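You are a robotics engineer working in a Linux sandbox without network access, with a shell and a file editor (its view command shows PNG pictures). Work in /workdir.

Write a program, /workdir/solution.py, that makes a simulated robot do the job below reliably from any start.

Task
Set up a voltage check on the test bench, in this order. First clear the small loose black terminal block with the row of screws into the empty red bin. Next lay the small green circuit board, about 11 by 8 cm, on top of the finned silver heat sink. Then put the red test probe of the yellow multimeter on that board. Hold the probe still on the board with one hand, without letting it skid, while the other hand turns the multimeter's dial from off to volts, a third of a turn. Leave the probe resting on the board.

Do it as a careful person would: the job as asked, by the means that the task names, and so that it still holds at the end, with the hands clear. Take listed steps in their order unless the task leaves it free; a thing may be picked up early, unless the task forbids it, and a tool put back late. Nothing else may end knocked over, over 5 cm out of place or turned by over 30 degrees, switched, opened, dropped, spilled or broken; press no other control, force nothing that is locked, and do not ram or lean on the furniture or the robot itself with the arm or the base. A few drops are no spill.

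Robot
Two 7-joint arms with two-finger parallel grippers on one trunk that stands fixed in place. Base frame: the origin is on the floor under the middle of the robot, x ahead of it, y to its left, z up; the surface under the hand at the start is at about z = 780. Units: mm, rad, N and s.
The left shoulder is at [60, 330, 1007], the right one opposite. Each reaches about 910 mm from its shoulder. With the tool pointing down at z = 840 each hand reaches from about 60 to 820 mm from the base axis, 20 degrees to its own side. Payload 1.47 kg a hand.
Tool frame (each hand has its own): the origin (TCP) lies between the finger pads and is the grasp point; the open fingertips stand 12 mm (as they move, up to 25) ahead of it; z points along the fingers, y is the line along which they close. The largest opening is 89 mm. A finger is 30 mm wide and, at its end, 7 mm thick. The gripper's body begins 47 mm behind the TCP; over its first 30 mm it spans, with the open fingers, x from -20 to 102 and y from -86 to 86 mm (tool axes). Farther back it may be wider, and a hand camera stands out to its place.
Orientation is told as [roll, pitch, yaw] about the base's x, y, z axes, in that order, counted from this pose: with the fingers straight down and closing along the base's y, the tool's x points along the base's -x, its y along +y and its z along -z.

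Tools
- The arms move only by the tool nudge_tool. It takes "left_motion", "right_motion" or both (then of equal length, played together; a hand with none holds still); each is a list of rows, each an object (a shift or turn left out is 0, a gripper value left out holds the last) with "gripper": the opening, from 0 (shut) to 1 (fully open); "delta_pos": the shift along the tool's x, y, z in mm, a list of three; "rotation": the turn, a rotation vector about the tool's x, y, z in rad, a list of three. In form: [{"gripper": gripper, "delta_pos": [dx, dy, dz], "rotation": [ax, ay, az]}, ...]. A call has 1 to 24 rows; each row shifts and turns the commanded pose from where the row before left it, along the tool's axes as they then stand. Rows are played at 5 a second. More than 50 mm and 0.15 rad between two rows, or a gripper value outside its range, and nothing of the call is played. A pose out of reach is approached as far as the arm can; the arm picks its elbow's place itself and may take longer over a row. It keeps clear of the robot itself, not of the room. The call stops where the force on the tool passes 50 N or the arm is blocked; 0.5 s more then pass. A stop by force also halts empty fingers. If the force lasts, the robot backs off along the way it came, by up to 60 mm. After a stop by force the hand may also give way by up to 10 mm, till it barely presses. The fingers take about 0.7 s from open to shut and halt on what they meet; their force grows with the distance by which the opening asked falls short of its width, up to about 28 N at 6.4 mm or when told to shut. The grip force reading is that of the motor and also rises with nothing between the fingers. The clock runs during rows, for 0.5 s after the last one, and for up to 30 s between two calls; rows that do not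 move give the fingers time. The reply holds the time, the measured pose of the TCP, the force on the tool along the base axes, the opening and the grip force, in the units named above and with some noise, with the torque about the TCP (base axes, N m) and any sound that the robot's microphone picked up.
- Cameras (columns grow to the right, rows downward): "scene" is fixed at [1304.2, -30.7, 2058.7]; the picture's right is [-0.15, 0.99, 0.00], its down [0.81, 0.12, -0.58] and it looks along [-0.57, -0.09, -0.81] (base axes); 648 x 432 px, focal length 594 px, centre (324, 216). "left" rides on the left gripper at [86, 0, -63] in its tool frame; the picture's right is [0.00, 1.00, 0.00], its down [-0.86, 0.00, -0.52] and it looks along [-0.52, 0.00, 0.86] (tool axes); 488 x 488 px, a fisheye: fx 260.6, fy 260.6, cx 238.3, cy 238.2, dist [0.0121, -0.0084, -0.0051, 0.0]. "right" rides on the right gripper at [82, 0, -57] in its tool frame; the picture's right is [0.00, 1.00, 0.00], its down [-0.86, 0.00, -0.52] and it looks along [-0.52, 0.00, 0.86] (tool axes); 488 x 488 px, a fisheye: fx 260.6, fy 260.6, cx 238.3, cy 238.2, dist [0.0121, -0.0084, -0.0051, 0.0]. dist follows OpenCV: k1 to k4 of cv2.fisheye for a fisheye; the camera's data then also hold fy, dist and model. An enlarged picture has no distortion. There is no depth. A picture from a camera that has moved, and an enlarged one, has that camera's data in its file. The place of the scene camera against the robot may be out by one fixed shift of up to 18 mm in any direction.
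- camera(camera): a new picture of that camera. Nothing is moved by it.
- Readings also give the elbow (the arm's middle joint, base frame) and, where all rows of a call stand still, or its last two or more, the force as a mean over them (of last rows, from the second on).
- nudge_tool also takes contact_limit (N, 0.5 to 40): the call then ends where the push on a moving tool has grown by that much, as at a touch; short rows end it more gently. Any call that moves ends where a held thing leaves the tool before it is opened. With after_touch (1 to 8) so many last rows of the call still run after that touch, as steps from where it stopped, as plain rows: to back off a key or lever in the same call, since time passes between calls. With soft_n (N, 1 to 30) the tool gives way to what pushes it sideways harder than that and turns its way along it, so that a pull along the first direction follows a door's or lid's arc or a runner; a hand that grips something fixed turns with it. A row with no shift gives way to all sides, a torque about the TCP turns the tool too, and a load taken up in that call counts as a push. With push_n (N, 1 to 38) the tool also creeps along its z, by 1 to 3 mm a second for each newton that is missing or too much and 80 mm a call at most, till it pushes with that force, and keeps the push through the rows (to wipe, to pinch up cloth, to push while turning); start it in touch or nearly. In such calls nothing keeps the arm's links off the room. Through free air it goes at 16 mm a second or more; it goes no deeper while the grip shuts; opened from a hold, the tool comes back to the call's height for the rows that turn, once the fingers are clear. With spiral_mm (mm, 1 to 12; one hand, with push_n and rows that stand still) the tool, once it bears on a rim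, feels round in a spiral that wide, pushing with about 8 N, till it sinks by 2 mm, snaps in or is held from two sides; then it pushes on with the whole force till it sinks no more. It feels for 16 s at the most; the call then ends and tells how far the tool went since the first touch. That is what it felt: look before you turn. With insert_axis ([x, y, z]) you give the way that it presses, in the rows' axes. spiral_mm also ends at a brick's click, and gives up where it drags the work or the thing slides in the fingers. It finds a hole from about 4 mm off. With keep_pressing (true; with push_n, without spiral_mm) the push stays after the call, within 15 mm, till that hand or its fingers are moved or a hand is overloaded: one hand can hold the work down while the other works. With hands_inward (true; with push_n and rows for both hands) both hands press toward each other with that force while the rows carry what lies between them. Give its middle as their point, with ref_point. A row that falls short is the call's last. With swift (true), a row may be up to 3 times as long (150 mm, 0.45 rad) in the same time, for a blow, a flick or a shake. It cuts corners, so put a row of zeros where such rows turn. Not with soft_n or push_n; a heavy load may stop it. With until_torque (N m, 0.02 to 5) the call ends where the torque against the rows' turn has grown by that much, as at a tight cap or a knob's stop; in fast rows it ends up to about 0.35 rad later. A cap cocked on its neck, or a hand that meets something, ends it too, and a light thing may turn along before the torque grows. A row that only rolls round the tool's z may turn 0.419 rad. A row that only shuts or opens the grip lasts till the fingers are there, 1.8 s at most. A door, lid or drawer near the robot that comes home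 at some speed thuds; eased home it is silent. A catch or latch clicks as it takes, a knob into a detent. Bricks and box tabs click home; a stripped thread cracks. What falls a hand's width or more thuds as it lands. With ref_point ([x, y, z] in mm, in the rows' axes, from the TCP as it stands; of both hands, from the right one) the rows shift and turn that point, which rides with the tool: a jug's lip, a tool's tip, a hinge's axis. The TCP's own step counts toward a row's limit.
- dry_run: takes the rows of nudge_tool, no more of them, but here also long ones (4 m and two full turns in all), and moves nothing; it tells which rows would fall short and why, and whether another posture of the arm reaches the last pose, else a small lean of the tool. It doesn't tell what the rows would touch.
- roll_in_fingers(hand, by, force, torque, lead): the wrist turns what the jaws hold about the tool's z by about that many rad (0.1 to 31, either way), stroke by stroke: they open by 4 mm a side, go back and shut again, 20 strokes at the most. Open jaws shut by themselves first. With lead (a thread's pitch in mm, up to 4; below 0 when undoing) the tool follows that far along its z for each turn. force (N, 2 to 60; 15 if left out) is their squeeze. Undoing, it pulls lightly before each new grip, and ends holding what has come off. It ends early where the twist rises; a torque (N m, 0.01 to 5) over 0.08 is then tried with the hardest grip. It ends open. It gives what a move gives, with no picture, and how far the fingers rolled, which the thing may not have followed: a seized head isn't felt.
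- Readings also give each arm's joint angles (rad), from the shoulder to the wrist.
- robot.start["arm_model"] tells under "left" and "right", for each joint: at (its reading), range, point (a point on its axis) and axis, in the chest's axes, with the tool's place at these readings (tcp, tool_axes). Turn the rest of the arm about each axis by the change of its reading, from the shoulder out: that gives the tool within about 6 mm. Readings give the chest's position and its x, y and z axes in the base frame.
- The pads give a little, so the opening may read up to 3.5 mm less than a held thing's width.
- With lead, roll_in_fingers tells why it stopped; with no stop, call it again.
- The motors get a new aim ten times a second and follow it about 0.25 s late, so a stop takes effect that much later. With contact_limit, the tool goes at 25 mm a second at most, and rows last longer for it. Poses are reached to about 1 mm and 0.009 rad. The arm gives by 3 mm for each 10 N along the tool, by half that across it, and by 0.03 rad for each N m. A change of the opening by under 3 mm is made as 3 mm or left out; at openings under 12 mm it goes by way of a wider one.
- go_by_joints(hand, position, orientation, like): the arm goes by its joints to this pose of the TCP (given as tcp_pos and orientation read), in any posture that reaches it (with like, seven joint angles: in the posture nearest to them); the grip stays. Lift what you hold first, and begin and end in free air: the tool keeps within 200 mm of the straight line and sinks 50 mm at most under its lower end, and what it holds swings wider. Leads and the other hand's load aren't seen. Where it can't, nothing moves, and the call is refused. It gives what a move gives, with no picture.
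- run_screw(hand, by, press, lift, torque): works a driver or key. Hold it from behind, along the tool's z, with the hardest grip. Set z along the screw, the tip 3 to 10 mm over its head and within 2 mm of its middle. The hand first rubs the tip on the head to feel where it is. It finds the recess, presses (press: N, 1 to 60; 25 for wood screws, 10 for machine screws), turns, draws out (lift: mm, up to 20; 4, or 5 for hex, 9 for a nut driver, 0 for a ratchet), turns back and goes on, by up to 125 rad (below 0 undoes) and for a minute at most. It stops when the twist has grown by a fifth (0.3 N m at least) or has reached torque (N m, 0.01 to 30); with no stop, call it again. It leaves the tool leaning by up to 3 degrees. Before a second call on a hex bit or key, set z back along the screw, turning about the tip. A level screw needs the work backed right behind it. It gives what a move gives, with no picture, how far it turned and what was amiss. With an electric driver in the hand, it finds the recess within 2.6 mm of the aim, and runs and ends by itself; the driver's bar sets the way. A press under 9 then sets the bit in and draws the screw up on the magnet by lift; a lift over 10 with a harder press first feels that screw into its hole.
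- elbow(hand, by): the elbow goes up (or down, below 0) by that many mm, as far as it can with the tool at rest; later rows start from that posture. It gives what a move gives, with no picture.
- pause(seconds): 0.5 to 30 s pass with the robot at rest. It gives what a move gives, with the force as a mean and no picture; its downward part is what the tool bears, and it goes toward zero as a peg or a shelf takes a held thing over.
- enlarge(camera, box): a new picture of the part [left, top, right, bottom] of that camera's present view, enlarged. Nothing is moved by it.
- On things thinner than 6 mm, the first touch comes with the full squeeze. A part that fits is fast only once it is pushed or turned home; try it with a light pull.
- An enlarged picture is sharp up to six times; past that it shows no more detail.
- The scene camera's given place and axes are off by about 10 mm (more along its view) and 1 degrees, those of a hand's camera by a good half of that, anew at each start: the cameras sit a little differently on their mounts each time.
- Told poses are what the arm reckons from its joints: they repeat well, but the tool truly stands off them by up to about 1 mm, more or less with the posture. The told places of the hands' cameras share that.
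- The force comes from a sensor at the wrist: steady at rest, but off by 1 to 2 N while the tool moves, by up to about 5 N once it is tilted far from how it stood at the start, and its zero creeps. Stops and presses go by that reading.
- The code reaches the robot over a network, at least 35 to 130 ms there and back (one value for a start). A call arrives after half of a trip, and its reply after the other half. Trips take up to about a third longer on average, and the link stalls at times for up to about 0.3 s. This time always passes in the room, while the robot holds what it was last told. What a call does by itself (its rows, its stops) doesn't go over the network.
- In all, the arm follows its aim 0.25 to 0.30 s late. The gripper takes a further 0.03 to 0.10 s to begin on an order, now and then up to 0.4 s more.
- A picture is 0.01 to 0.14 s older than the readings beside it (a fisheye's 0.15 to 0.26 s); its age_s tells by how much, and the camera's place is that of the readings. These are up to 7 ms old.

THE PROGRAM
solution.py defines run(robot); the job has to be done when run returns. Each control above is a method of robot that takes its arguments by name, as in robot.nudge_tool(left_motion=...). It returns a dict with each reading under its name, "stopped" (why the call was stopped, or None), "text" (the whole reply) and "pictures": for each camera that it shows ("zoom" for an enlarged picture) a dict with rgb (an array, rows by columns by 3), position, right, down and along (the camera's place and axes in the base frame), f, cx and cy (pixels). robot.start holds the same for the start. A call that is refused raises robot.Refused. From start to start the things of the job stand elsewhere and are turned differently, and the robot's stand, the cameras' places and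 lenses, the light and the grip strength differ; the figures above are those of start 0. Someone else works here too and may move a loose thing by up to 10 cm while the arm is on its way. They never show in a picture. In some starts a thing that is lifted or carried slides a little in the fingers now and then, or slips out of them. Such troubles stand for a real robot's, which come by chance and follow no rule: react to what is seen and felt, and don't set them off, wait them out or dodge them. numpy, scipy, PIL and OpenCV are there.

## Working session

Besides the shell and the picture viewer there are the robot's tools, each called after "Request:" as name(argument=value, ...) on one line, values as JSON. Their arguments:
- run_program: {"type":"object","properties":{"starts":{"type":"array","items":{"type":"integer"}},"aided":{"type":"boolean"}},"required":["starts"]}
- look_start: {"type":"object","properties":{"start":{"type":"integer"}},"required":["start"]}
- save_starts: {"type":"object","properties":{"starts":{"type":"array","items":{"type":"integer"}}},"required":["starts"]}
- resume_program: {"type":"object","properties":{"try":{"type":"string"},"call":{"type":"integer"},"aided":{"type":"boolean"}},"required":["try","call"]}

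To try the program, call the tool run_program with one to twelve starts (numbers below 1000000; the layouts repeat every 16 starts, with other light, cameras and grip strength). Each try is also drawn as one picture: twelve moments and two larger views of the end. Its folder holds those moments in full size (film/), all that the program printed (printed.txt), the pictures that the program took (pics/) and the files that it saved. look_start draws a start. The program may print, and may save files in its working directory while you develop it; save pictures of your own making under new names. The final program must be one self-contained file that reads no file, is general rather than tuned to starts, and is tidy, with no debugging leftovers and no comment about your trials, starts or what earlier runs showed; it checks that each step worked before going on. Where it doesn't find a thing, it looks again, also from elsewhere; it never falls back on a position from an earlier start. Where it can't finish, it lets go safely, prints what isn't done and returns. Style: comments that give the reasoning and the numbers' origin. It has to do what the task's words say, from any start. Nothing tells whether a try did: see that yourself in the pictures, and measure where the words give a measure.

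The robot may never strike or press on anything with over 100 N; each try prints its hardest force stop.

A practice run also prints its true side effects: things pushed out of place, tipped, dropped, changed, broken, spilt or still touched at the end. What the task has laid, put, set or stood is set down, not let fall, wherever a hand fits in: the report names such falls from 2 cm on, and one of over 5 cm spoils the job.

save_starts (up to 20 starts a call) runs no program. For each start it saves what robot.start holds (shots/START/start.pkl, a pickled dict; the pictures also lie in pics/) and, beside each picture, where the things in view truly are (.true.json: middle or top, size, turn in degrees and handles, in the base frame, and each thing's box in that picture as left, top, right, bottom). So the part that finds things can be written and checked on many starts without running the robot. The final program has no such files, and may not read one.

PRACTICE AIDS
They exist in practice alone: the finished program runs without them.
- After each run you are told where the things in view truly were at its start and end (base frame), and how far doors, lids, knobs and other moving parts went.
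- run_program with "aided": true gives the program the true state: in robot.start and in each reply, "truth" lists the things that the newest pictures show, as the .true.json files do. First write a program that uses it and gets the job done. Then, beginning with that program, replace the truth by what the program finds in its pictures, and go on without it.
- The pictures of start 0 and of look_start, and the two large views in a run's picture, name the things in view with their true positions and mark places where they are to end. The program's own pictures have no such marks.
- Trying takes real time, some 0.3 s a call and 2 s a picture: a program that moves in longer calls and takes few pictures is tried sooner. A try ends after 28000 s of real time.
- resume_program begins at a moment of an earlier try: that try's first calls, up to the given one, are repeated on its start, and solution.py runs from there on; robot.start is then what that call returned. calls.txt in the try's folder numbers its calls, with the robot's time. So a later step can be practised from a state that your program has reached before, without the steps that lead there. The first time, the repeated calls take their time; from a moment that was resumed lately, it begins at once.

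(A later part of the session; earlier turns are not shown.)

View /workdir/tmp/m.png

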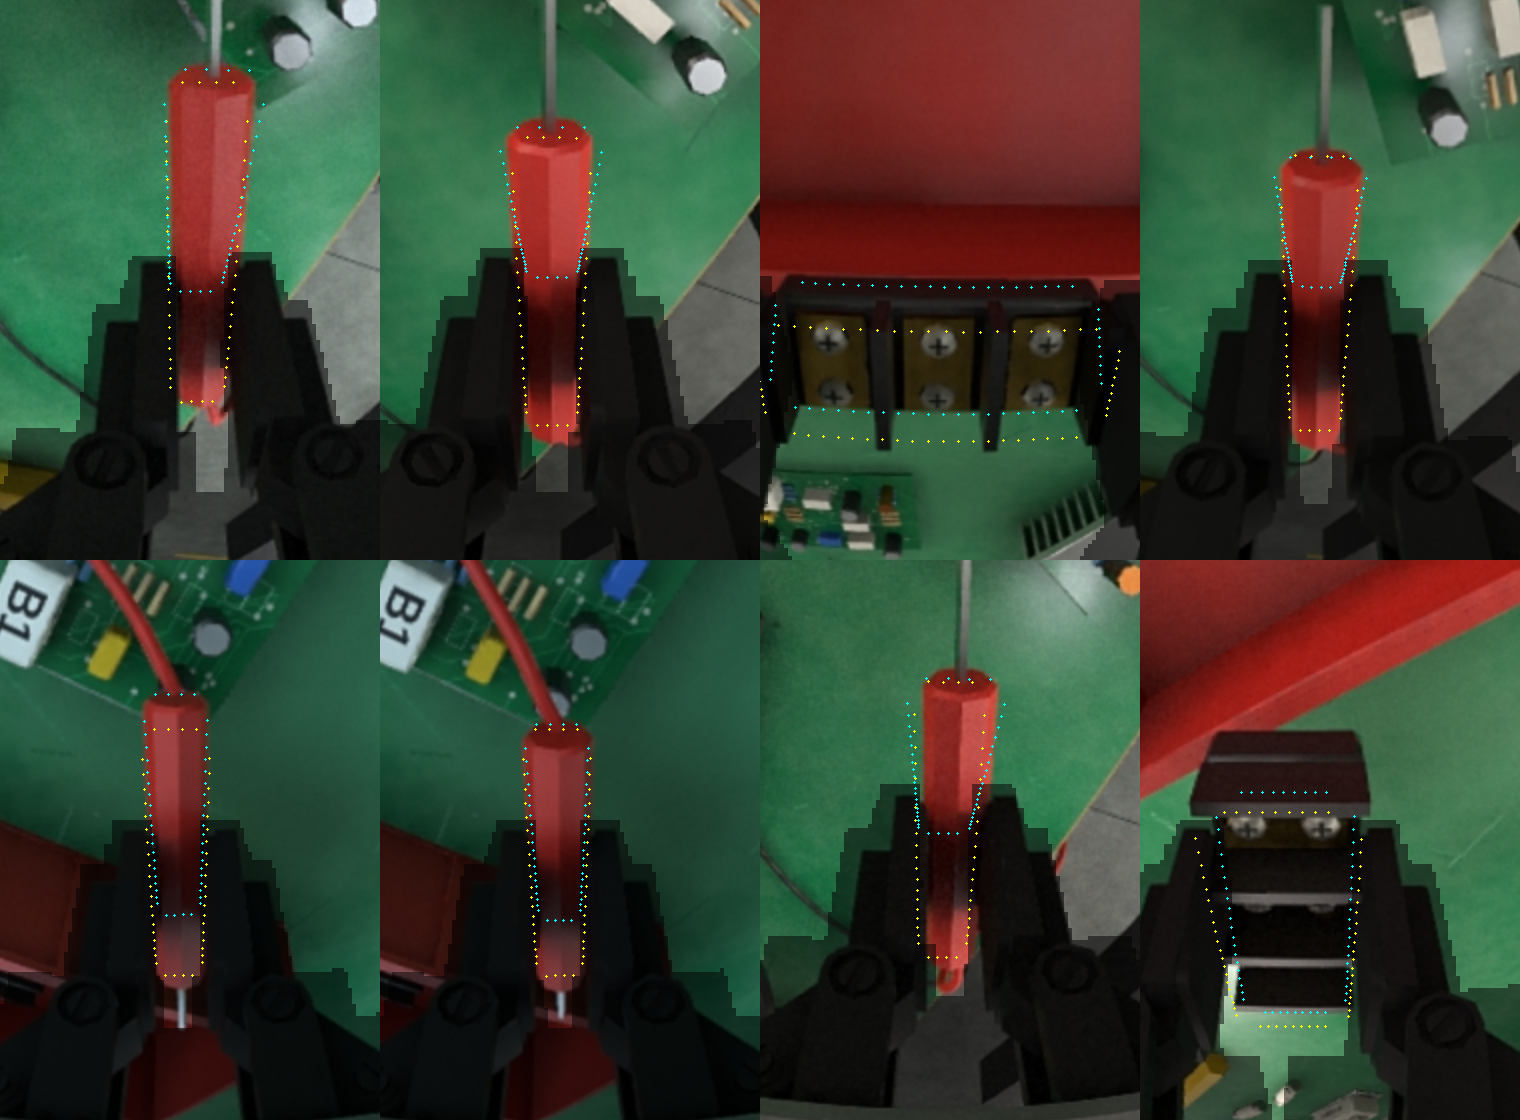

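```bash
cd /workdir && wc -l src/*.py && cat src/a_head.py src/b_camera.py src/c_gripper.py
```

```text
   47 src/a_head.py
  216 src/b_camera.py
   42 src/c_gripper.py
  284 src/d_things.py
   79 src/e_clutter.py
  177 src/f_arm.py
  286 src/g_plan.py
  519 src/h_job.py
 1650 total
"""Voltage check on the test bench: block into the bin, board onto the heat sink,
red probe onto the board, and the dial to volts while the probe is held there.

Units are mm, N and degrees unless a name says otherwise; places are in the base frame.
"""
from collections import Counter
from dataclasses import dataclass, field, replace
from functools import cache, cached_property
from itertools import combinations, cycle, product

import cv2
import numpy as np
from scipy import ndimage, optimize
from scipy.spatial.transform import Rotation

BENCH = 780.0  # height of the bench top, from the robot's description
UP = np.array([0.0, 0.0, 1.0])


def direction(degrees):
    return np.array([np.cos(np.radians(degrees)), np.sin(np.radians(degrees)), 0])


def wrap(degrees, period=360):
    return (degrees + period / 2) % period - period / 2


def rotation(yaw, pitch=0.0, roll=0.0):
    return Rotation.from_euler("ZYX", [yaw, pitch, roll], degrees=True).as_matrix()


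def angles(axes):
    """Yaw, pitch and roll of a rotation matrix."""
    return np.degrees(np.arctan2([axes[1, 0], -axes[2, 0], axes[2, 1]], [axes[0, 0], np.hypot(*axes[2, 1:]), axes[2, 2]]))


def ramp(value, zero, one):
    return np.clip((value - zero) / (one - zero), 0, 1)


def climb(score, start, steps):
    """The nearest maximum of `score`, sought with first steps of the given sizes; a size of 0 keeps that value."""
    ways = np.diag(steps)[np.flatnonzero(steps)]
    simplex = np.eye(len(ways) + 1, len(ways), -1)
    found = optimize.minimize(lambda u: -score(start + u @ ways), simplex[0], method="Nelder-Mead",
                              options=dict(initial_simplex=simplex, xatol=0.03, fatol=1e-4))
    return start + found.x @ ways


# ----------------------------------------------------------------------------- cameras

FISHEYE_EDGE = 1.05  # rad off its axis; the image circle ends just beyond


class Grid:
    """A level raster over the bench: rows run along x, columns along y."""

    def __init__(self, low, high, step):
        self.low, self.step = np.array(low, float), step
        axes = [np.arange(a, b, step) for a, b in zip(low, high)]
        self.xy = np.stack(np.meshgrid(*axes, indexing="ij"), -1).astype(np.float32)
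        self.shape = self.xy.shape[:2]

    def at(self, z):
        return np.dstack([self.xy, np.full(self.shape, z, np.float32)])

    def cell(self, xy):
        return (np.asarray(xy)[..., :2] - self.low) / self.step

    def place(self, cell):
        return self.low + np.asarray(cell) * self.step


class View:
    """One picture of a hand camera. `mount` is that camera's correction, shared by all its
    pictures: a shift (mm) and a rotation vector (rad) in the camera's axes. `load` is the
    thing in the hand, if any."""

    def __init__(self, picture, mount, tcp, tool_axes, opening, load=None):
        self.rgb = np.ascontiguousarray(picture["rgb"])
        self.mount, self.tcp, self.tool_axes, self.opening, self.load = mount, tcp, tool_axes, opening, load
        self.told_place = np.array(picture["position"], float)
        told = np.column_stack([picture[k] for k in ("right", "down", "along")])
        self.told_axes = Rotation.from_matrix(told).as_matrix()
        self.focal = np.array([picture["f"], picture.get("fy", picture["f"])])
        self.centre = np.array([picture["cx"], picture["cy"]])
        self.dist = picture["dist"] if picture.get("model") == "fisheye" else None

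    def pose(self, mount=None):
        mount = self.mount if mount is None else mount
        return (self.told_place + self.told_axes @ mount[:3],
                self.told_axes @ Rotation.from_rotvec(mount[3:]).as_matrix())

    def spread(self, angle):
        """How far from the picture's centre a ray at that angle lands, in focal lengths."""
        return np.tan(angle) if self.dist is None else angle * np.polyval([*self.dist[::-1], 1], angle ** 2)

    def project(self, points):
        """Pixels (column, row) of base-frame points."""
        place, axes = self.pose()
        q = (points - place) @ axes
        radius = np.hypot(q[..., 0], q[..., 1]) + 1e-9
        angle = np.arctan2(radius, q[..., 2])
        spread = self.spread(np.minimum(angle, 1.4))
        return (self.centre + self.focal * q[..., :2] * (spread / radius)[..., None]).astype(np.float32)

    def sample(self, image, points):
        """Values of a per-pixel image at base-frame points; zero outside the picture."""
        pixels = self.project(points).reshape(-1, 2)
        width = min(len(pixels), 4096)  # remap takes its list in the shape of a picture
        values = cv2.remap(image, np.resize(pixels, (-(-len(pixels) // width), width, 2)), None, cv2.INTER_LINEAR)
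        return values.reshape(-1, *image.shape[2:])[:len(pixels)].reshape(points.shape[:-1] + image.shape[2:])

    @cached_property
    def rays(self):
        """Direction of every second pixel, in the camera's axes."""
        rows, cols = self.rgb.shape[:2]
        flat = (np.dstack(np.meshgrid(np.arange(0, cols, 2), np.arange(0, rows, 2))) + 0.5 - self.centre) / self.focal
        spread = np.linalg.norm(flat, axis=-1) + 1e-9
        angles = np.linspace(0, 1.4, 141)
        angle = np.interp(spread, self.spread(angles), angles)
        return np.dstack([flat * (np.sin(angle) / spread)[..., None], np.cos(angle)])

    def per_pixel(self, per_ray):
        return cv2.resize(per_ray.astype(np.float32), self.rgb.shape[1::-1], interpolation=cv2.INTER_NEAREST)

    def misses(self, boxes, origin, axes, margin):
        """1 for the pixels that look past all these boxes, which are given in that frame."""
        eye, eye_axes = self.pose()
        eye, inverse, past = (eye - origin) @ axes, 1 / (self.rays @ (eye_axes.T @ axes) + 1e-12), True
        for low, high in boxes:
            a, b = (low - margin - eye) * inverse, (high + margin - eye) * inverse
            past &= np.maximum(np.minimum(a, b).max(-1), 0) > np.maximum(a, b).min(-1)
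        return self.per_pixel(past)

    def beside(self, thing, margin=5):
        """1 for the pixels that look past a thing."""
        return self.misses([thing.kind.box], thing.foot, thing.axes, margin)

    @cached_property
    def clear(self):
        """1 where the picture shows the room, 0 where the camera's own gripper or its load is."""
        return (self.per_pixel(self.rays[..., 2] > np.cos(FISHEYE_EDGE)) * (self.beside(self.load) if self.load else 1)
                * self.misses(gripper_boxes(self.opening, with_camera=False), self.tcp, self.tool_axes, 1))

    @cached_property
    def colours(self):
        """The colour classes as layers, and `clear` as the last one."""
        return np.dstack(colour_maps(self.rgb) + [self.clear]).astype(np.float32)


def fit_fingers(views):
    """Shifts the mount till the open fingers' known outline lies on their outline in the
    pictures. Returns the contrast found along it (about 0.5 when it fits)."""
    edges = [((-12, 44.4, 10.4), (10, 44.4, 10.4), (0, 0, 1)),  # from, to, outward; tool axes
             ((-15.3, 44.4, -22), (-15.3, 44.4, 8), (-1, 0, 0)),
             ((15, 51.6, -4), (15, 51.6, 8), (0, 1, 0)),
             ((15, 52.9, -25), (15, 52.9, -9), (0, 1, 0)),
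             ((15, 46.5, 10.2), (15, 50, 10.2), (0, 0, 1))]
    view, mirrors = views[0], np.array([[[1, 1, 1]], [[1, -1, 1]]])
    outline = (np.vstack([np.linspace(a, b, 8) for a, b, _ in edges]) * mirrors).reshape(-1, 3)
    outward = (np.repeat([n for _, _, n in edges], 8, axis=0) * mirrors).reshape(-1, 3)
    outline, outward = view.tcp + outline @ view.tool_axes.T, outward @ view.tool_axes.T
    # The black fingers stay put in every picture while the room behind them changes.
    light = np.mean([v.rgb.max(-1) for v in views], 0).astype(np.float32)
    light = np.minimum(light / np.median(light), 1)

    def contrast(shift, image, gap):
        view.mount[:3] = shift
        return float(np.mean(view.sample(image, outline + gap * outward) - view.sample(image, outline - gap * outward)))

    blurred = cv2.GaussianBlur(light, (0, 0), 3)
    steps = np.arange(-15, 16, 3.0)
    shift = max(product(steps, steps, steps), key=lambda s: contrast(s, blurred, 3))
    for image, gap in ((blurred, 2.5), (cv2.GaussianBlur(light, (0, 0), 1), 0.8)):
        shift = climb(lambda s: contrast(s, image, gap), shift, [gap] * 3)
    return contrast(shift, light, 2.5)


def match_on_bench(first, second, grid, reach):
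    """Places where two views, both laid flat on the bench plane, show the same detail."""
    flats, masks = [], []
    for view in (first, second):
        grey = cv2.cvtColor(view.rgb, cv2.COLOR_RGB2GRAY).astype(np.float32)
        flat = view.sample(grey, grid.at(BENCH))
        # Band-pass: grain and glare differ between views, scratches and edges don't.
        flats.append(cv2.GaussianBlur(flat, (0, 0), 0.8) - cv2.GaussianBlur(flat, (0, 0), 4))
        seen = view.sample(view.clear, grid.at(BENCH)) > 0.99
        near = np.linalg.norm(grid.xy - view.pose()[0][:2], axis=-1) < 380
        masks.append(ndimage.binary_erosion(seen & near, iterations=14))
    half = 9
    both = masks[0] & masks[1]
    rim = half + reach + 1
    both[:rim] = both[-rim:] = both[:, :rim] = both[:, -rim:] = False
    corners = cv2.goodFeaturesToTrack(np.arcsinh(flats[0] / 3), 400, 0.005, 9,
                                      mask=both.astype(np.uint8), blockSize=9)
    pairs = []
    for col, row in np.zeros((0, 2), int) if corners is None else corners[:, 0].astype(int):
        patch = flats[0][row - half:row + half + 1, col - half:col + half + 1]
        area = flats[1][row - rim + 1:row + rim, col - rim + 1:col + rim]
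        score = cv2.matchTemplate(area, patch, cv2.TM_CCOEFF_NORMED)
        r, c = np.unravel_index(score.argmax(), score.shape)
        if score[r, c] > 0.72 and 0 < r < 2 * reach and 0 < c < 2 * reach:
            shift = [r - reach + peak_offset(score[r - 1:r + 2, c]),
                     c - reach + peak_offset(score[r, c - 1:c + 2])]
            pairs.append([grid.place([row, col]), grid.place(np.add([row, col], shift))])
    return np.array(pairs).reshape(-1, 2, 2)


def peak_offset(three):
    """Where the parabola through three samples peaks, counted from the middle one."""
    return 0.5 * (three[0] - three[2]) / min(three[0] - 2 * three[1] + three[2], -1e-9)


def calibrate(views, grid):
    """Finds the shared mount correction of a hand's views; False if the fingers don't show.

    The mount is off by several mm, about as much as the jaws clear the board by. The
    fingers pin the camera near the TCP. Its turn, which counts farther off, follows
    from details on the bench: they must land at the same place from every view.
    """
    mount = views[0].mount
    mount[:] = 0
    if fit_fingers(views) < 0.2:
        return False

    def tcp_seen(guess):
        place, axes = views[0].pose(guess)
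        return (views[0].tcp - place) @ axes

    anchor, sights = tcp_seen(mount), []
    for pair in combinations(views, 2):
        spots = match_on_bench(*pair, grid, 9)
        rays = [(np.c_[spots[:, k], np.full(len(spots), BENCH)] - view.pose()[0]) @ view.pose()[1]
                for k, view in enumerate(pair)]
        sights.append((pair, rays))

    def gaps(guess):
        """Per detail, the gap across and along the way that its height would shift it."""
        found = []
        for pair, rays in sights:
            hits, slopes = [], []
            for view, ray in zip(pair, rays):
                place, axes = view.pose(guess)
                ray = ray @ axes.T
                slopes.append(ray[:, :2] / ray[:, 2:])
                hits.append(place[:2] + slopes[-1] * (BENCH - place[2]))
            way, gap = slopes[0] - slopes[1], hits[0] - hits[1]
            way /= np.linalg.norm(way, axis=1, keepdims=True)
            found += [way[:, 0] * gap[:, 1] - way[:, 1] * gap[:, 0], 0.3 * (way * gap).sum(1)]
        return np.concatenate(found)

    def misfit(guess, scale):
        # Stray matches count little; the fingers are good to 0.3 mm, the mount's turn to 0.008 rad.
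        gap = gaps(guess) / scale
        return np.r_[0.5 * np.sign(gap) * np.sqrt(np.log1p(gap ** 2)),
                     (tcp_seen(guess) - anchor) / 0.3, guess[3:] / 0.008]

    for scale in (3, 1):
        mount[:] = optimize.least_squares(misfit, mount.copy(), x_scale=[1] * 3 + [0.01] * 3, args=(scale,)).x
    for view in views:
        view.__dict__.pop("clear", None)
    return True


# ----------------------------------------------------------------------------- the hand's shape

FULL_OPENING = 88.8


def tip_ahead(opening):
    """How far the fingertips stand ahead of the TCP; they swing on 12 to 25 mm arcs."""
    return float(np.interp(opening, [0, 25, 44, 60, 75, FULL_OPENING], [24.2, 24.7, 23.6, 21.2, 17.1, 12.1]))


def gripper_boxes(opening, with_camera=True):
    """The hand as boxes (low corner, high corner) in tool axes, measured from its outline."""
    tip, gap = tip_ahead(opening), opening / 2
    knuckle = 0.36 * opening + 56
    right_side = [((-15, gap, tip - 8), (15, gap + 7, tip)),
                  ((-15, gap, tip - 42), (15, gap + 8, tip - 8)),
                  ((-9, gap, tip - 42), (9, gap + 14, tip - 8)),
                  ((-15, gap - 3, tip - 52), (15, gap + 22, tip - 42)),
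                  ((-15, gap - 12, tip - 62), (15, (gap + 22 + knuckle) / 2, tip - 52)),
                  ((-10, gap - 20, -90), (10, knuckle, tip - 62))]
    boxes = right_side + [((a[0], -b[1], a[2]), (b[0], -a[1], b[2])) for a, b in right_side]
    boxes += [((-21, -53, -80), (21, 53, -47)), ((-36, -54, -250), (34, 54, -80))]
    if with_camera:
        boxes += [((72, -17, -100), (112, 17, -47)), ((30, -8, -135), (80, 8, -85)),
                  ((-62, -55, -125), (-30, 55, -76))]
    return [(np.array(low, float), np.array(high, float)) for low, high in boxes]


def box_surface(low, high, step):
    """Points at most `step` apart all over a box's faces."""
    axes = [np.linspace(a, b, max(2, int(np.ceil((b - a) / step)) + 1)) for a, b in zip(low, high)]
    points = np.stack(np.meshgrid(*axes, indexing="ij"), -1).reshape(-1, 3)
    return points[((points == low) | (points == high)).any(1)]


@cache
def hand_surface(opening):
    """Points on the part of the hand that can meet things on the bench, in tool axes."""
    points = np.vstack([box_surface(low, high, 6 if high[2] > -45 else 10) for low, high in gripper_boxes(opening)])
    return points[points[:, 2] > -190]
```

```bash
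cd /workdir && cat src/d_things.py src/e_clutter.py
```

```text
# ----------------------------------------------------------------------------- finding things

GREEN, RED, YELLOW, BLUE, PALE, DARK, LIGHT = range(7)


def colour_maps(rgb):
    """How much each pixel is of each colour class, 0 to 1. Hues are ratios and lightness is
    counted against the bench's own green, so exposure and colour cast hardly matter."""
    r, g, b = cv2.split(cv2.GaussianBlur(rgb.astype(np.float32), (0, 0), 0.8))
    top = np.maximum(np.maximum(r, g), b)
    over_red, over_blue = (g - r) / (top + 20), (g - b) / (top + 20)
    bench = (over_red > 0.2) & (over_blue > 0.1)
    light = top / (np.median(g[bench]) if bench.sum() > 500 else 120)
    green = ramp(over_red, 0.10, 0.26) * ramp(over_blue, 0.0, 0.08)
    red = ramp(over_red, -0.18, -0.42) * ramp(over_blue, 0.25, 0.15)
    return [green, red,
            ramp(over_blue, 0.14, 0.30) * ramp(over_red, 0.12, -0.04) * ramp(over_red, -0.55, -0.40),
            ramp(over_blue, -0.10, -0.28),
            ramp(np.maximum(np.abs(over_red), np.abs(over_blue)), 0.24, 0.09) * ramp(light, 0.55, 0.95),
            ramp(light, 0.95, 0.6) * (1 - green) * (1 - red),
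            ramp(np.log2(light + 0.01), -1.2, 1.0)]


@dataclass(frozen=True)
class Cue:
    """Points of a thing (x along it, z up from its foot) that show a colour, and points next
    to them that don't. Where the side walls have that colour too, `walls` gives each point's
    outward direction: seen from that side, the outline runs along the foot instead of the top.
    `strict` weighs the colour against the thing where it shows outside."""
    colour: int
    inside: np.ndarray
    outside: np.ndarray
    weight: float = 1.0
    walls: np.ndarray = None
    strict: float = 1.0


def rim(x, y, z, length, width, gap, count):
    """Points along a rectangle's sides, `gap` outside of them, with their outward directions."""
    along = np.linspace(-0.42, 0.42, count)
    across = np.linspace(-0.3, 0.3, max(1, round(count * width / length)) + 1)
    points = np.array([(t * length, side * (width / 2 + gap), 0, side) for side in (-1, 1) for t in along]
                      + [(side * (length / 2 + gap), t * width, side, 0) for side in (-1, 1) for t in across])
    return np.c_[points[:, :2] + (x, y), np.full(len(points), z)], points[:, 2:]


def patch(colour, x, y, z, length, width, gap, weight=1.0, count=6, solid=False, strict=1.0):
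    """A rectangle of one colour on a different ground; `solid` if its sides share the colour."""
    inside, outward = rim(x, y, z, length, width, -min(gap, 0.3 * width), count)
    return Cue(colour, inside, rim(x, y, z, length, width, gap, count)[0], weight, outward if solid else None, strict)


def stripe(colour, start, end, z, beside, weight):
    """A thin line of one colour along a thing's axis, with none of it `beside` mm to each side."""
    inside = np.array([(x, 0, z) for x in np.linspace(start, end, 4)] * 2)
    return Cue(colour, inside, inside + np.repeat([(0, beside, 0), (0, -beside, 0)], 4, axis=0), weight)


def swapped(cue):
    """The same outline where the colour is that of the ground."""
    return replace(cue, inside=cue.outside, outside=cue.inside)


# The looks of the things; all sizes are measured from the hand cameras' pictures.

def block_cues(gap):
    """Three brass plates in a black body."""
    plates = [patch(YELLOW, x, 0, 16.5, 15, 25, gap + 1, 0.5, 3) for x in (-22, 0, 22)]
    return plates + [patch(DARK, 0, 0, 23.5, 68, 27, gap, 1.5, solid=True)]


def fallen_block_cues(gap):
    """On its side or its face, the block is just a black bar."""
    return [patch(DARK, 0, 0, 24, 68, 24, gap, solid=True, strict=1.5)]


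def board_cues(gap):
    """The board is green on green, so it is known by its parts: cans, relays and a white box."""
    cans = [patch(PALE, x, y, 20, 8, 8, gap, 0.5, 2) for x, y in ((-38, 21.5), (-19, -21), (19.5, 21.5), (39.5, 21.5))]
    relays = [patch(PALE, x, y, 15, 16, 7.5, gap, 1, 3) for x, y in ((-19, 0.5), (-19, 21), (0.5, -20.5))]
    return cans + relays + [patch(BLUE, 0, 21, 15, 15, 7, gap, 1.5, 3), patch(YELLOW, 38.5, 0.5, 15, 14, 7, gap, 1.5, 3),
                            patch(PALE, 37, -25, 20, 29, 17, gap, 1.5, 4)]


def sink_cues(gap):
    return [patch(PALE, 0, 0, 36, 110, 70, gap, 2, 8), swapped(patch(GREEN, 0, 0, 36, 110, 70, gap, 1, 8))]


def bin_cues(gap):
    """A red box whose front wall is cut down to 42 mm."""
    cue = patch(RED, 0, 0, 75, 240, 160, gap, 1, 12, solid=True)
    for points in (cue.inside, cue.outside):
        points[cue.walls[:, 0] > 0, 2] = 42
    return [cue]


def probe_cues(gap):
    """Both edges have to show, or one edge of any wide red thing would pass for half a probe.
    Its x points to the metal tip, which is neither green nor red; the lead leaves the other end."""
    shoulders = np.array([(end, side, 0) for end in (-1, 1) for side in (-1, 1)])
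    behind = np.array([(x, y, 6) for x in (-47, -51) for y in np.linspace(-5, 5, 5)])
    return [patch(RED, 0, 0, 7, 86, 13.5, gap, 1, 10, strict=2),
            Cue(RED, shoulders * (43 - gap, 4.5, 0) + (0, 0, 7), shoulders * (43 + gap, 4.5, 0) + (0, 0, 7), 0.25),
            Cue(RED, behind, behind * (-1, 1, 1), 0.12),
            *(swapped(stripe(colour, 50, 66, 7, 5, 0.05)) for colour in (GREEN, RED))]


def meter_cues(gap):
    return [swapped(patch(YELLOW, 0, 0, 42, 159, 77, min(gap, 3), 2, 10)), patch(LIGHT, 52, 0, 42, 32, 63, gap),
            swapped(patch(LIGHT, DIAL_OFFSET, 0, 55, 36, 36, gap + 4, 0.5))]


@dataclass(frozen=True)
class Kind:
    """A kind of thing: its box, its looks, the least match that counts as found (about midway
    between true and false likenesses), and after how many degrees it looks the same.
    Seen with other looks, it is still the same kind."""
    name: str
    size: tuple
    cues: object = field(default=None, compare=False)
    least: float = field(default=0.0, compare=False)
    period: int = 360
    nose: float = 0.0  # what sticks out beyond the box, along its x
    tips: tuple = (0, 0)  # whether the hand has to follow its pitch, and its roll, when it leans
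    leeway: float = 1.5  # how much wider than its box the jaws may find it

    @property
    def box(self):
        length, width, height = self.size
        return np.array([-length / 2, -width / 2, 0]), np.array([length / 2 + self.nose, width / 2, height])


DIAL_OFFSET = -15.0  # the dial's axis along the meter, whose x points to its display
BLOCK = Kind("terminal block", (70, 27, 24), block_cues, 0.3, 180, leeway=4.5)  # 30 wide, or 24 on its side
FALLEN_BLOCK = replace(BLOCK, cues=fallen_block_cues, least=0.42)
BIN = Kind("red bin", (240, 160, 75), bin_cues, 0.45)
BOARD = Kind("circuit board", (110, 75, 20), board_cues, 0.33, tips=(1, 1))
SINK = Kind("heat sink", (110, 70, 36), sink_cues, 0.5, 180)
PROBE = Kind("red probe", (86, 13.5, 13.5), probe_cues, 0.4, nose=27, tips=(1, 0))
METER = Kind("multimeter", (180, 94, 42), meter_cues, 0.35)


@dataclass(frozen=True)
class Thing:
    """A thing as it lies: the middle of its foot, the heading of its x, its tilt, how well it matched
    its looks, what share of them the pictures showed, and points of its lead, if it has one."""
    kind: Kind
    foot: np.ndarray
    heading: float
    pitch: float = 0.0
    roll: float = 0.0
    match: float = 0.0
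    seen: float = 0.0
    lead: np.ndarray = None

    @cached_property
    def axes(self):
        return rotation(self.heading, self.pitch, self.roll)

    @property
    def top(self):
        return round(self.foot[2] + np.max(self.kind.box * self.axes[2], 0).sum(), 2)

    @property
    def likeness(self):
        """The match of the part that was seen."""
        return self.match / max(self.seen, 0.01)

    def laid(self, level):
        """The same thing lying level at that height."""
        return replace(self, foot=np.array([*self.foot[:2], level]), pitch=0.0, roll=0.0)

    def world(self, points):
        return self.foot + np.asarray(points, float) @ self.axes.T

    def local(self, points):
        return (points - self.foot) @ self.axes

    def covers(self, points, margin):
        """Which points lie over or under it, with its outline grown by `margin`."""
        low, high = self.kind.box
        flat = ((points - self.foot) @ rotation(self.heading))[..., :2]
        return ((flat > low[:2] - margin) & (flat < high[:2] + margin)).all(-1)


class Template:
    """A kind's cues as one weighted list of points. Edges are tested at several `gaps` (mm)
    at once, which makes the match peak at the true pose instead of being flat around it."""

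    def __init__(self, kind, gaps):
        cues = [cue for gap in gaps for cue in kind.cues(gap)]
        counts = [len(cue.inside) for cue in cues]
        self.points = np.array([np.vstack([getattr(cue, side) for cue in cues]) for side in ("inside", "outside")])
        self.walls = np.vstack([np.zeros((len(cue.inside), 2)) if cue.walls is None else cue.walls for cue in cues])
        self.colour = np.repeat([cue.colour for cue in cues], counts)
        self.strict = np.repeat([cue.strict for cue in cues], counts)
        self.weight = np.repeat([cue.weight / len(cue.inside) for cue in cues], counts) / sum(cue.weight for cue in cues)

    def rate(self, thing, views):
        """`thing` with its match: 1 for a perfect likeness, 0 for none or where no view shows it."""
        found, seen = 0, 0
        for view in views:
            eye = thing.local(view.pose()[0])
            points = self.points.copy()
            points[:, ((eye[:2] - points[0, :, :2]) * self.walls).sum(1) > 0, 2] = 0
            values = view.sample(view.colours, thing.world(points))
            shown = values[:, np.arange(len(self.colour)), self.colour]
            trust = values[..., -1].min(0) * (300 / np.linalg.norm(eye)) ** 3  # near views are sharper
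            found, seen = found + trust * (shown[0] - self.strict * shown[1]), seen + trust
        weight = self.weight / np.maximum(seen, 0.1)
        return replace(thing, match=float(weight @ found), seen=float(weight @ seen))


def refine(thing, views, reach=6, fallen=False):
    """The best match within about `reach` mm of `thing`, first on wide edges and then on narrow ones.
    Height and tilt are fitted only for a `fallen` thing; that takes views from several sides."""
    def posed(guess):
        return Thing(thing.kind, guess[:3], *guess[3:], lead=thing.lead)

    guess = np.array([*thing.foot, thing.heading, thing.pitch, thing.roll])
    turn = 120 / thing.kind.size[0]  # degrees that move its ends by 1 mm
    steps = np.array([1, 1, fallen, turn, *np.multiply(thing.kind.tips, 2 * turn * fallen)])
    for widest in (reach, 3):
        template = Template(thing.kind, np.linspace(0.2, 1, 4) * widest)
        guess = climb(lambda g: template.rate(posed(g), views).match, guess, steps * widest / 2)
    return Template(thing.kind, [3]).rate(posed(guess), views)


def best_first(things):
    return sorted(things, key=lambda thing: -thing.match)


def search(kind, views, grid, level):
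    """The best few places in `grid` for a thing of this kind that stands at height `level`.

    The views are laid flat at the thing's height and its template is slid over them. That
    smears a tall thing by about a fifth of its height, so its edges start that wide.
    """
    smear = max(4, kind.size[2] / 5)
    template = Template(kind, [smear])
    plane = grid.at(level + np.average(template.points[0, :, 2], weights=template.weight))
    found, seen = 0, 0
    for view in views:
        values = view.sample(view.colours, plane)
        trust = values[..., -1:] * (300 / np.linalg.norm(plane - view.pose()[0], axis=-1, keepdims=True)) ** 3
        found, seen = found + trust * values, seen + trust
    colours = cv2.GaussianBlur((found / np.maximum(seen, 0.1)).astype(np.float32), (0, 0), smear / grid.step / 2)
    half = int(np.linalg.norm(template.points[..., :2], axis=-1).max() / grid.step) + 2
    headings = np.arange(0, kind.period, min(10, np.degrees(2 * smear / grid.step / half)))
    scores = np.zeros((len(headings), *grid.shape), np.float32)
    for score, heading in zip(scores, headings):
        cells = (Thing(kind, np.zeros(3), heading).world(template.points)[..., :2] / grid.step).round().astype(int) + half
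        for colour in set(template.colour):
            kernel, own = np.zeros((2 * half + 1,) * 2, np.float32), template.colour == colour
            for side, weight in enumerate((template.weight, -template.weight * template.strict)):
                np.add.at(kernel, tuple(cells[side, own].T), weight[own])
            score += cv2.filter2D(np.ascontiguousarray(colours[..., colour]), -1, kernel, borderType=cv2.BORDER_CONSTANT)
    best, things = scores.max(0), []
    for _ in range(3):
        cell = np.unravel_index(best.argmax(), best.shape)
        foot, heading = np.array([*grid.place(cell), level]), headings[scores[:, cell[0], cell[1]].argmax()]
        ends = [refine(Thing(kind, foot, heading + turn), views, 1.5 * smear) for turn in range(0, kind.period, 180)]
        things.append(best_first(ends)[0])
        best[np.linalg.norm(grid.xy - foot[:2], axis=-1) < 0.4 * kind.size[0]] = -9
    return best_first(things)


def search_fallen(kind, views, grid):
    """The best match for a thing that may lie on others or lean against them. Its middle can
    be as high as the board on the sink (56 mm), and it leans by up to some 35 degrees."""
    rough = best_first(thing for rise in range(0, 57, 14) for thing in search(kind, views, grid, BENCH + rise))[:5]
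    tilts = {tuple(np.multiply(kind.tips, tilt)) for tilt in product((-20, 0, 20), repeat=2)}
    template = Template(kind, [3, 6])
    guesses = [template.rate(replace(thing, pitch=pitch, roll=roll), views) for thing in rough for pitch, roll in tilts]
    return best_first(refine(guess, views, 8, fallen=True) for guess in best_first(guesses)[:6])[0]


def lead_near(probe, view, red_bin):
    """Points of the red lead, 1.5 mm apart, within 80 mm of the probe's middle."""
    points = Grid(probe.foot[:2] - 80, probe.foot[:2] + 80, 1.5).at(probe.foot[2] + 5)
    red = view.colours[..., RED] * view.clear * view.beside(red_bin) * view.beside(probe, 2)
    return points[view.sample(red, points) > 0.5]


# ----------------------------------------------------------------------------- what is in the way

AREA = Grid((270, -840), (990, 510), 3)  # all that the hands can reach, and a hand's width more
BIN_WALL, BIN_FLOOR = 6.0, 4.0


class Clutter:
    """What else stands on the bench, found by carving a lattice of points: where a picture
    shows bare bench, the whole ray to it is empty. A point that was never cleared is solid
    once enough pictures showed something there that no known thing accounts for."""
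    LAYER, LAYERS = 6, 25  # up to 150 mm, which the hands stay above when they travel

    def __init__(self, views):
        green = np.max([view.sample(view.colours[..., GREEN] * view.clear, AREA.at(BENCH)) for view in views], 0)
        self.front_edge = AREA.xy[np.argmax(green.mean(1) > 0.3), 0, 0]
        points = np.vstack([AREA.at(BENCH + (k + 0.5) * self.LAYER).reshape(-1, 3) for k in range(self.LAYERS)])
        self.points = points[points[:, 0] > self.front_edge]
        self.sightings = np.zeros(len(self.points), np.int8)

    def carve(self, view, things):
        # One pixel of margin, and near rays only, so that small camera errors don't eat thin things.
        bare, red = (cv2.erode(view.colours[..., colour] * view.clear, np.ones((3, 3))) for colour in (GREEN, RED))
        strange = np.prod([view.beside(thing) for thing in things] + [view.clear, 1 - view.colours[..., GREEN]], axis=0)
        eye = view.pose()[0]
        near = np.flatnonzero(np.linalg.norm(self.points - eye.astype(np.float32), axis=1) < 560)
        points = self.points[near]
        bare, red, strange = view.sample(np.dstack([bare, red, strange]), points).T > 0.8
        # A ray that passes the bench's front edge shows the floor, which is nothing strange.
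        landing = eye[0] + (points[:, 0] - eye[0]) * (eye[2] - BENCH) / np.maximum(eye[2] - points[:, 2], 1)
        self.sightings[near] += strange & (landing > self.front_edge + 10)
        empty = near[bare | (red & (points[:, 2] > BENCH + BIN.size[2]))]  # no red thing tops the bin
        self.points, self.sightings = np.delete(self.points, empty, 0), np.delete(self.sightings, empty)

    def relief(self, things):
        """The heights of all that is solid, with these known things put in as their boxes."""
        # The higher a point, the likelier it is that rays to unrelated things cross there.
        points = self.points[self.sightings > np.digitize(self.points[:, 2] - BENCH, [12, 70])]
        solid = np.zeros((*AREA.shape, self.LAYERS), bool)
        solid[(*AREA.cell(points).round().astype(int).T, ((points[:, 2] - BENCH) / self.LAYER).astype(int))] = True
        # Such crossings are specks that hang in the air; real things are large or stand on the bench.
        lumps, _ = ndimage.label(solid)
        real = np.bincount(lumps.ravel()) > 800
        real[lumps[..., 0]] = True
        heights = ((solid & real[lumps]) * np.arange(1, self.LAYERS + 1)).max(-1) * np.float32(self.LAYER)
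        # What is low and under 12 mm wide is a lead: it gives way, so it counts as one layer only.
        leads = (heights <= 30) & (ndimage.grey_opening(heights, 4) < heights)
        heights[leads] = np.maximum(ndimage.grey_opening(heights, 4), self.LAYER)[leads]
        for thing in things:
            inside = thing.covers(AREA.at(0), 0)
            if thing.kind is BIN:
                inside &= ~thing.covers(AREA.at(0), -BIN_WALL)
            heights[inside] = np.maximum(heights[inside], thing.top - BENCH)
        return Relief(heights.astype(np.float32))


class Relief:
    """A height map, grown by several margins, that tells how crowded a place is. Since it has
    no overhangs, whatever fits at a place can also go straight up from there."""
    PRICES = {0: 8.0, 3: 3.0, 6: 1.5, 12: 0.7, 21: 0.2}  # margin: cost of cutting well into it

    def __init__(self, heights):
        layers = []
        for margin in self.PRICES:
            size = 2 * round(margin / AREA.step) + 1
            grown = cv2.dilate(heights, cv2.getStructuringElement(cv2.MORPH_ELLIPSE, (size, size)))
            layers.append(BENCH + grown + margin / 2 * (grown > Clutter.LAYER))  # leads give way and need no headroom
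        self.grown = np.dstack(layers)

    def depths(self, points):
        """Per margin, how far the deepest of the points lies under the map."""
        cells = np.clip(AREA.cell(points).round().astype(int), 0, np.subtract(AREA.shape, 1))
        return (self.grown[cells[:, 0], cells[:, 1]] - points[:, 2:]).max(0)

    def crowding(self, points):
        """A cut of 15 mm may be the map's own error; beyond that, a collision gets ever surer."""
        depths = self.depths(points)
        return float(ramp(depths, 0, 15) @ list(self.PRICES.values()) + max(0, depths[0] - 15) / 4)
```

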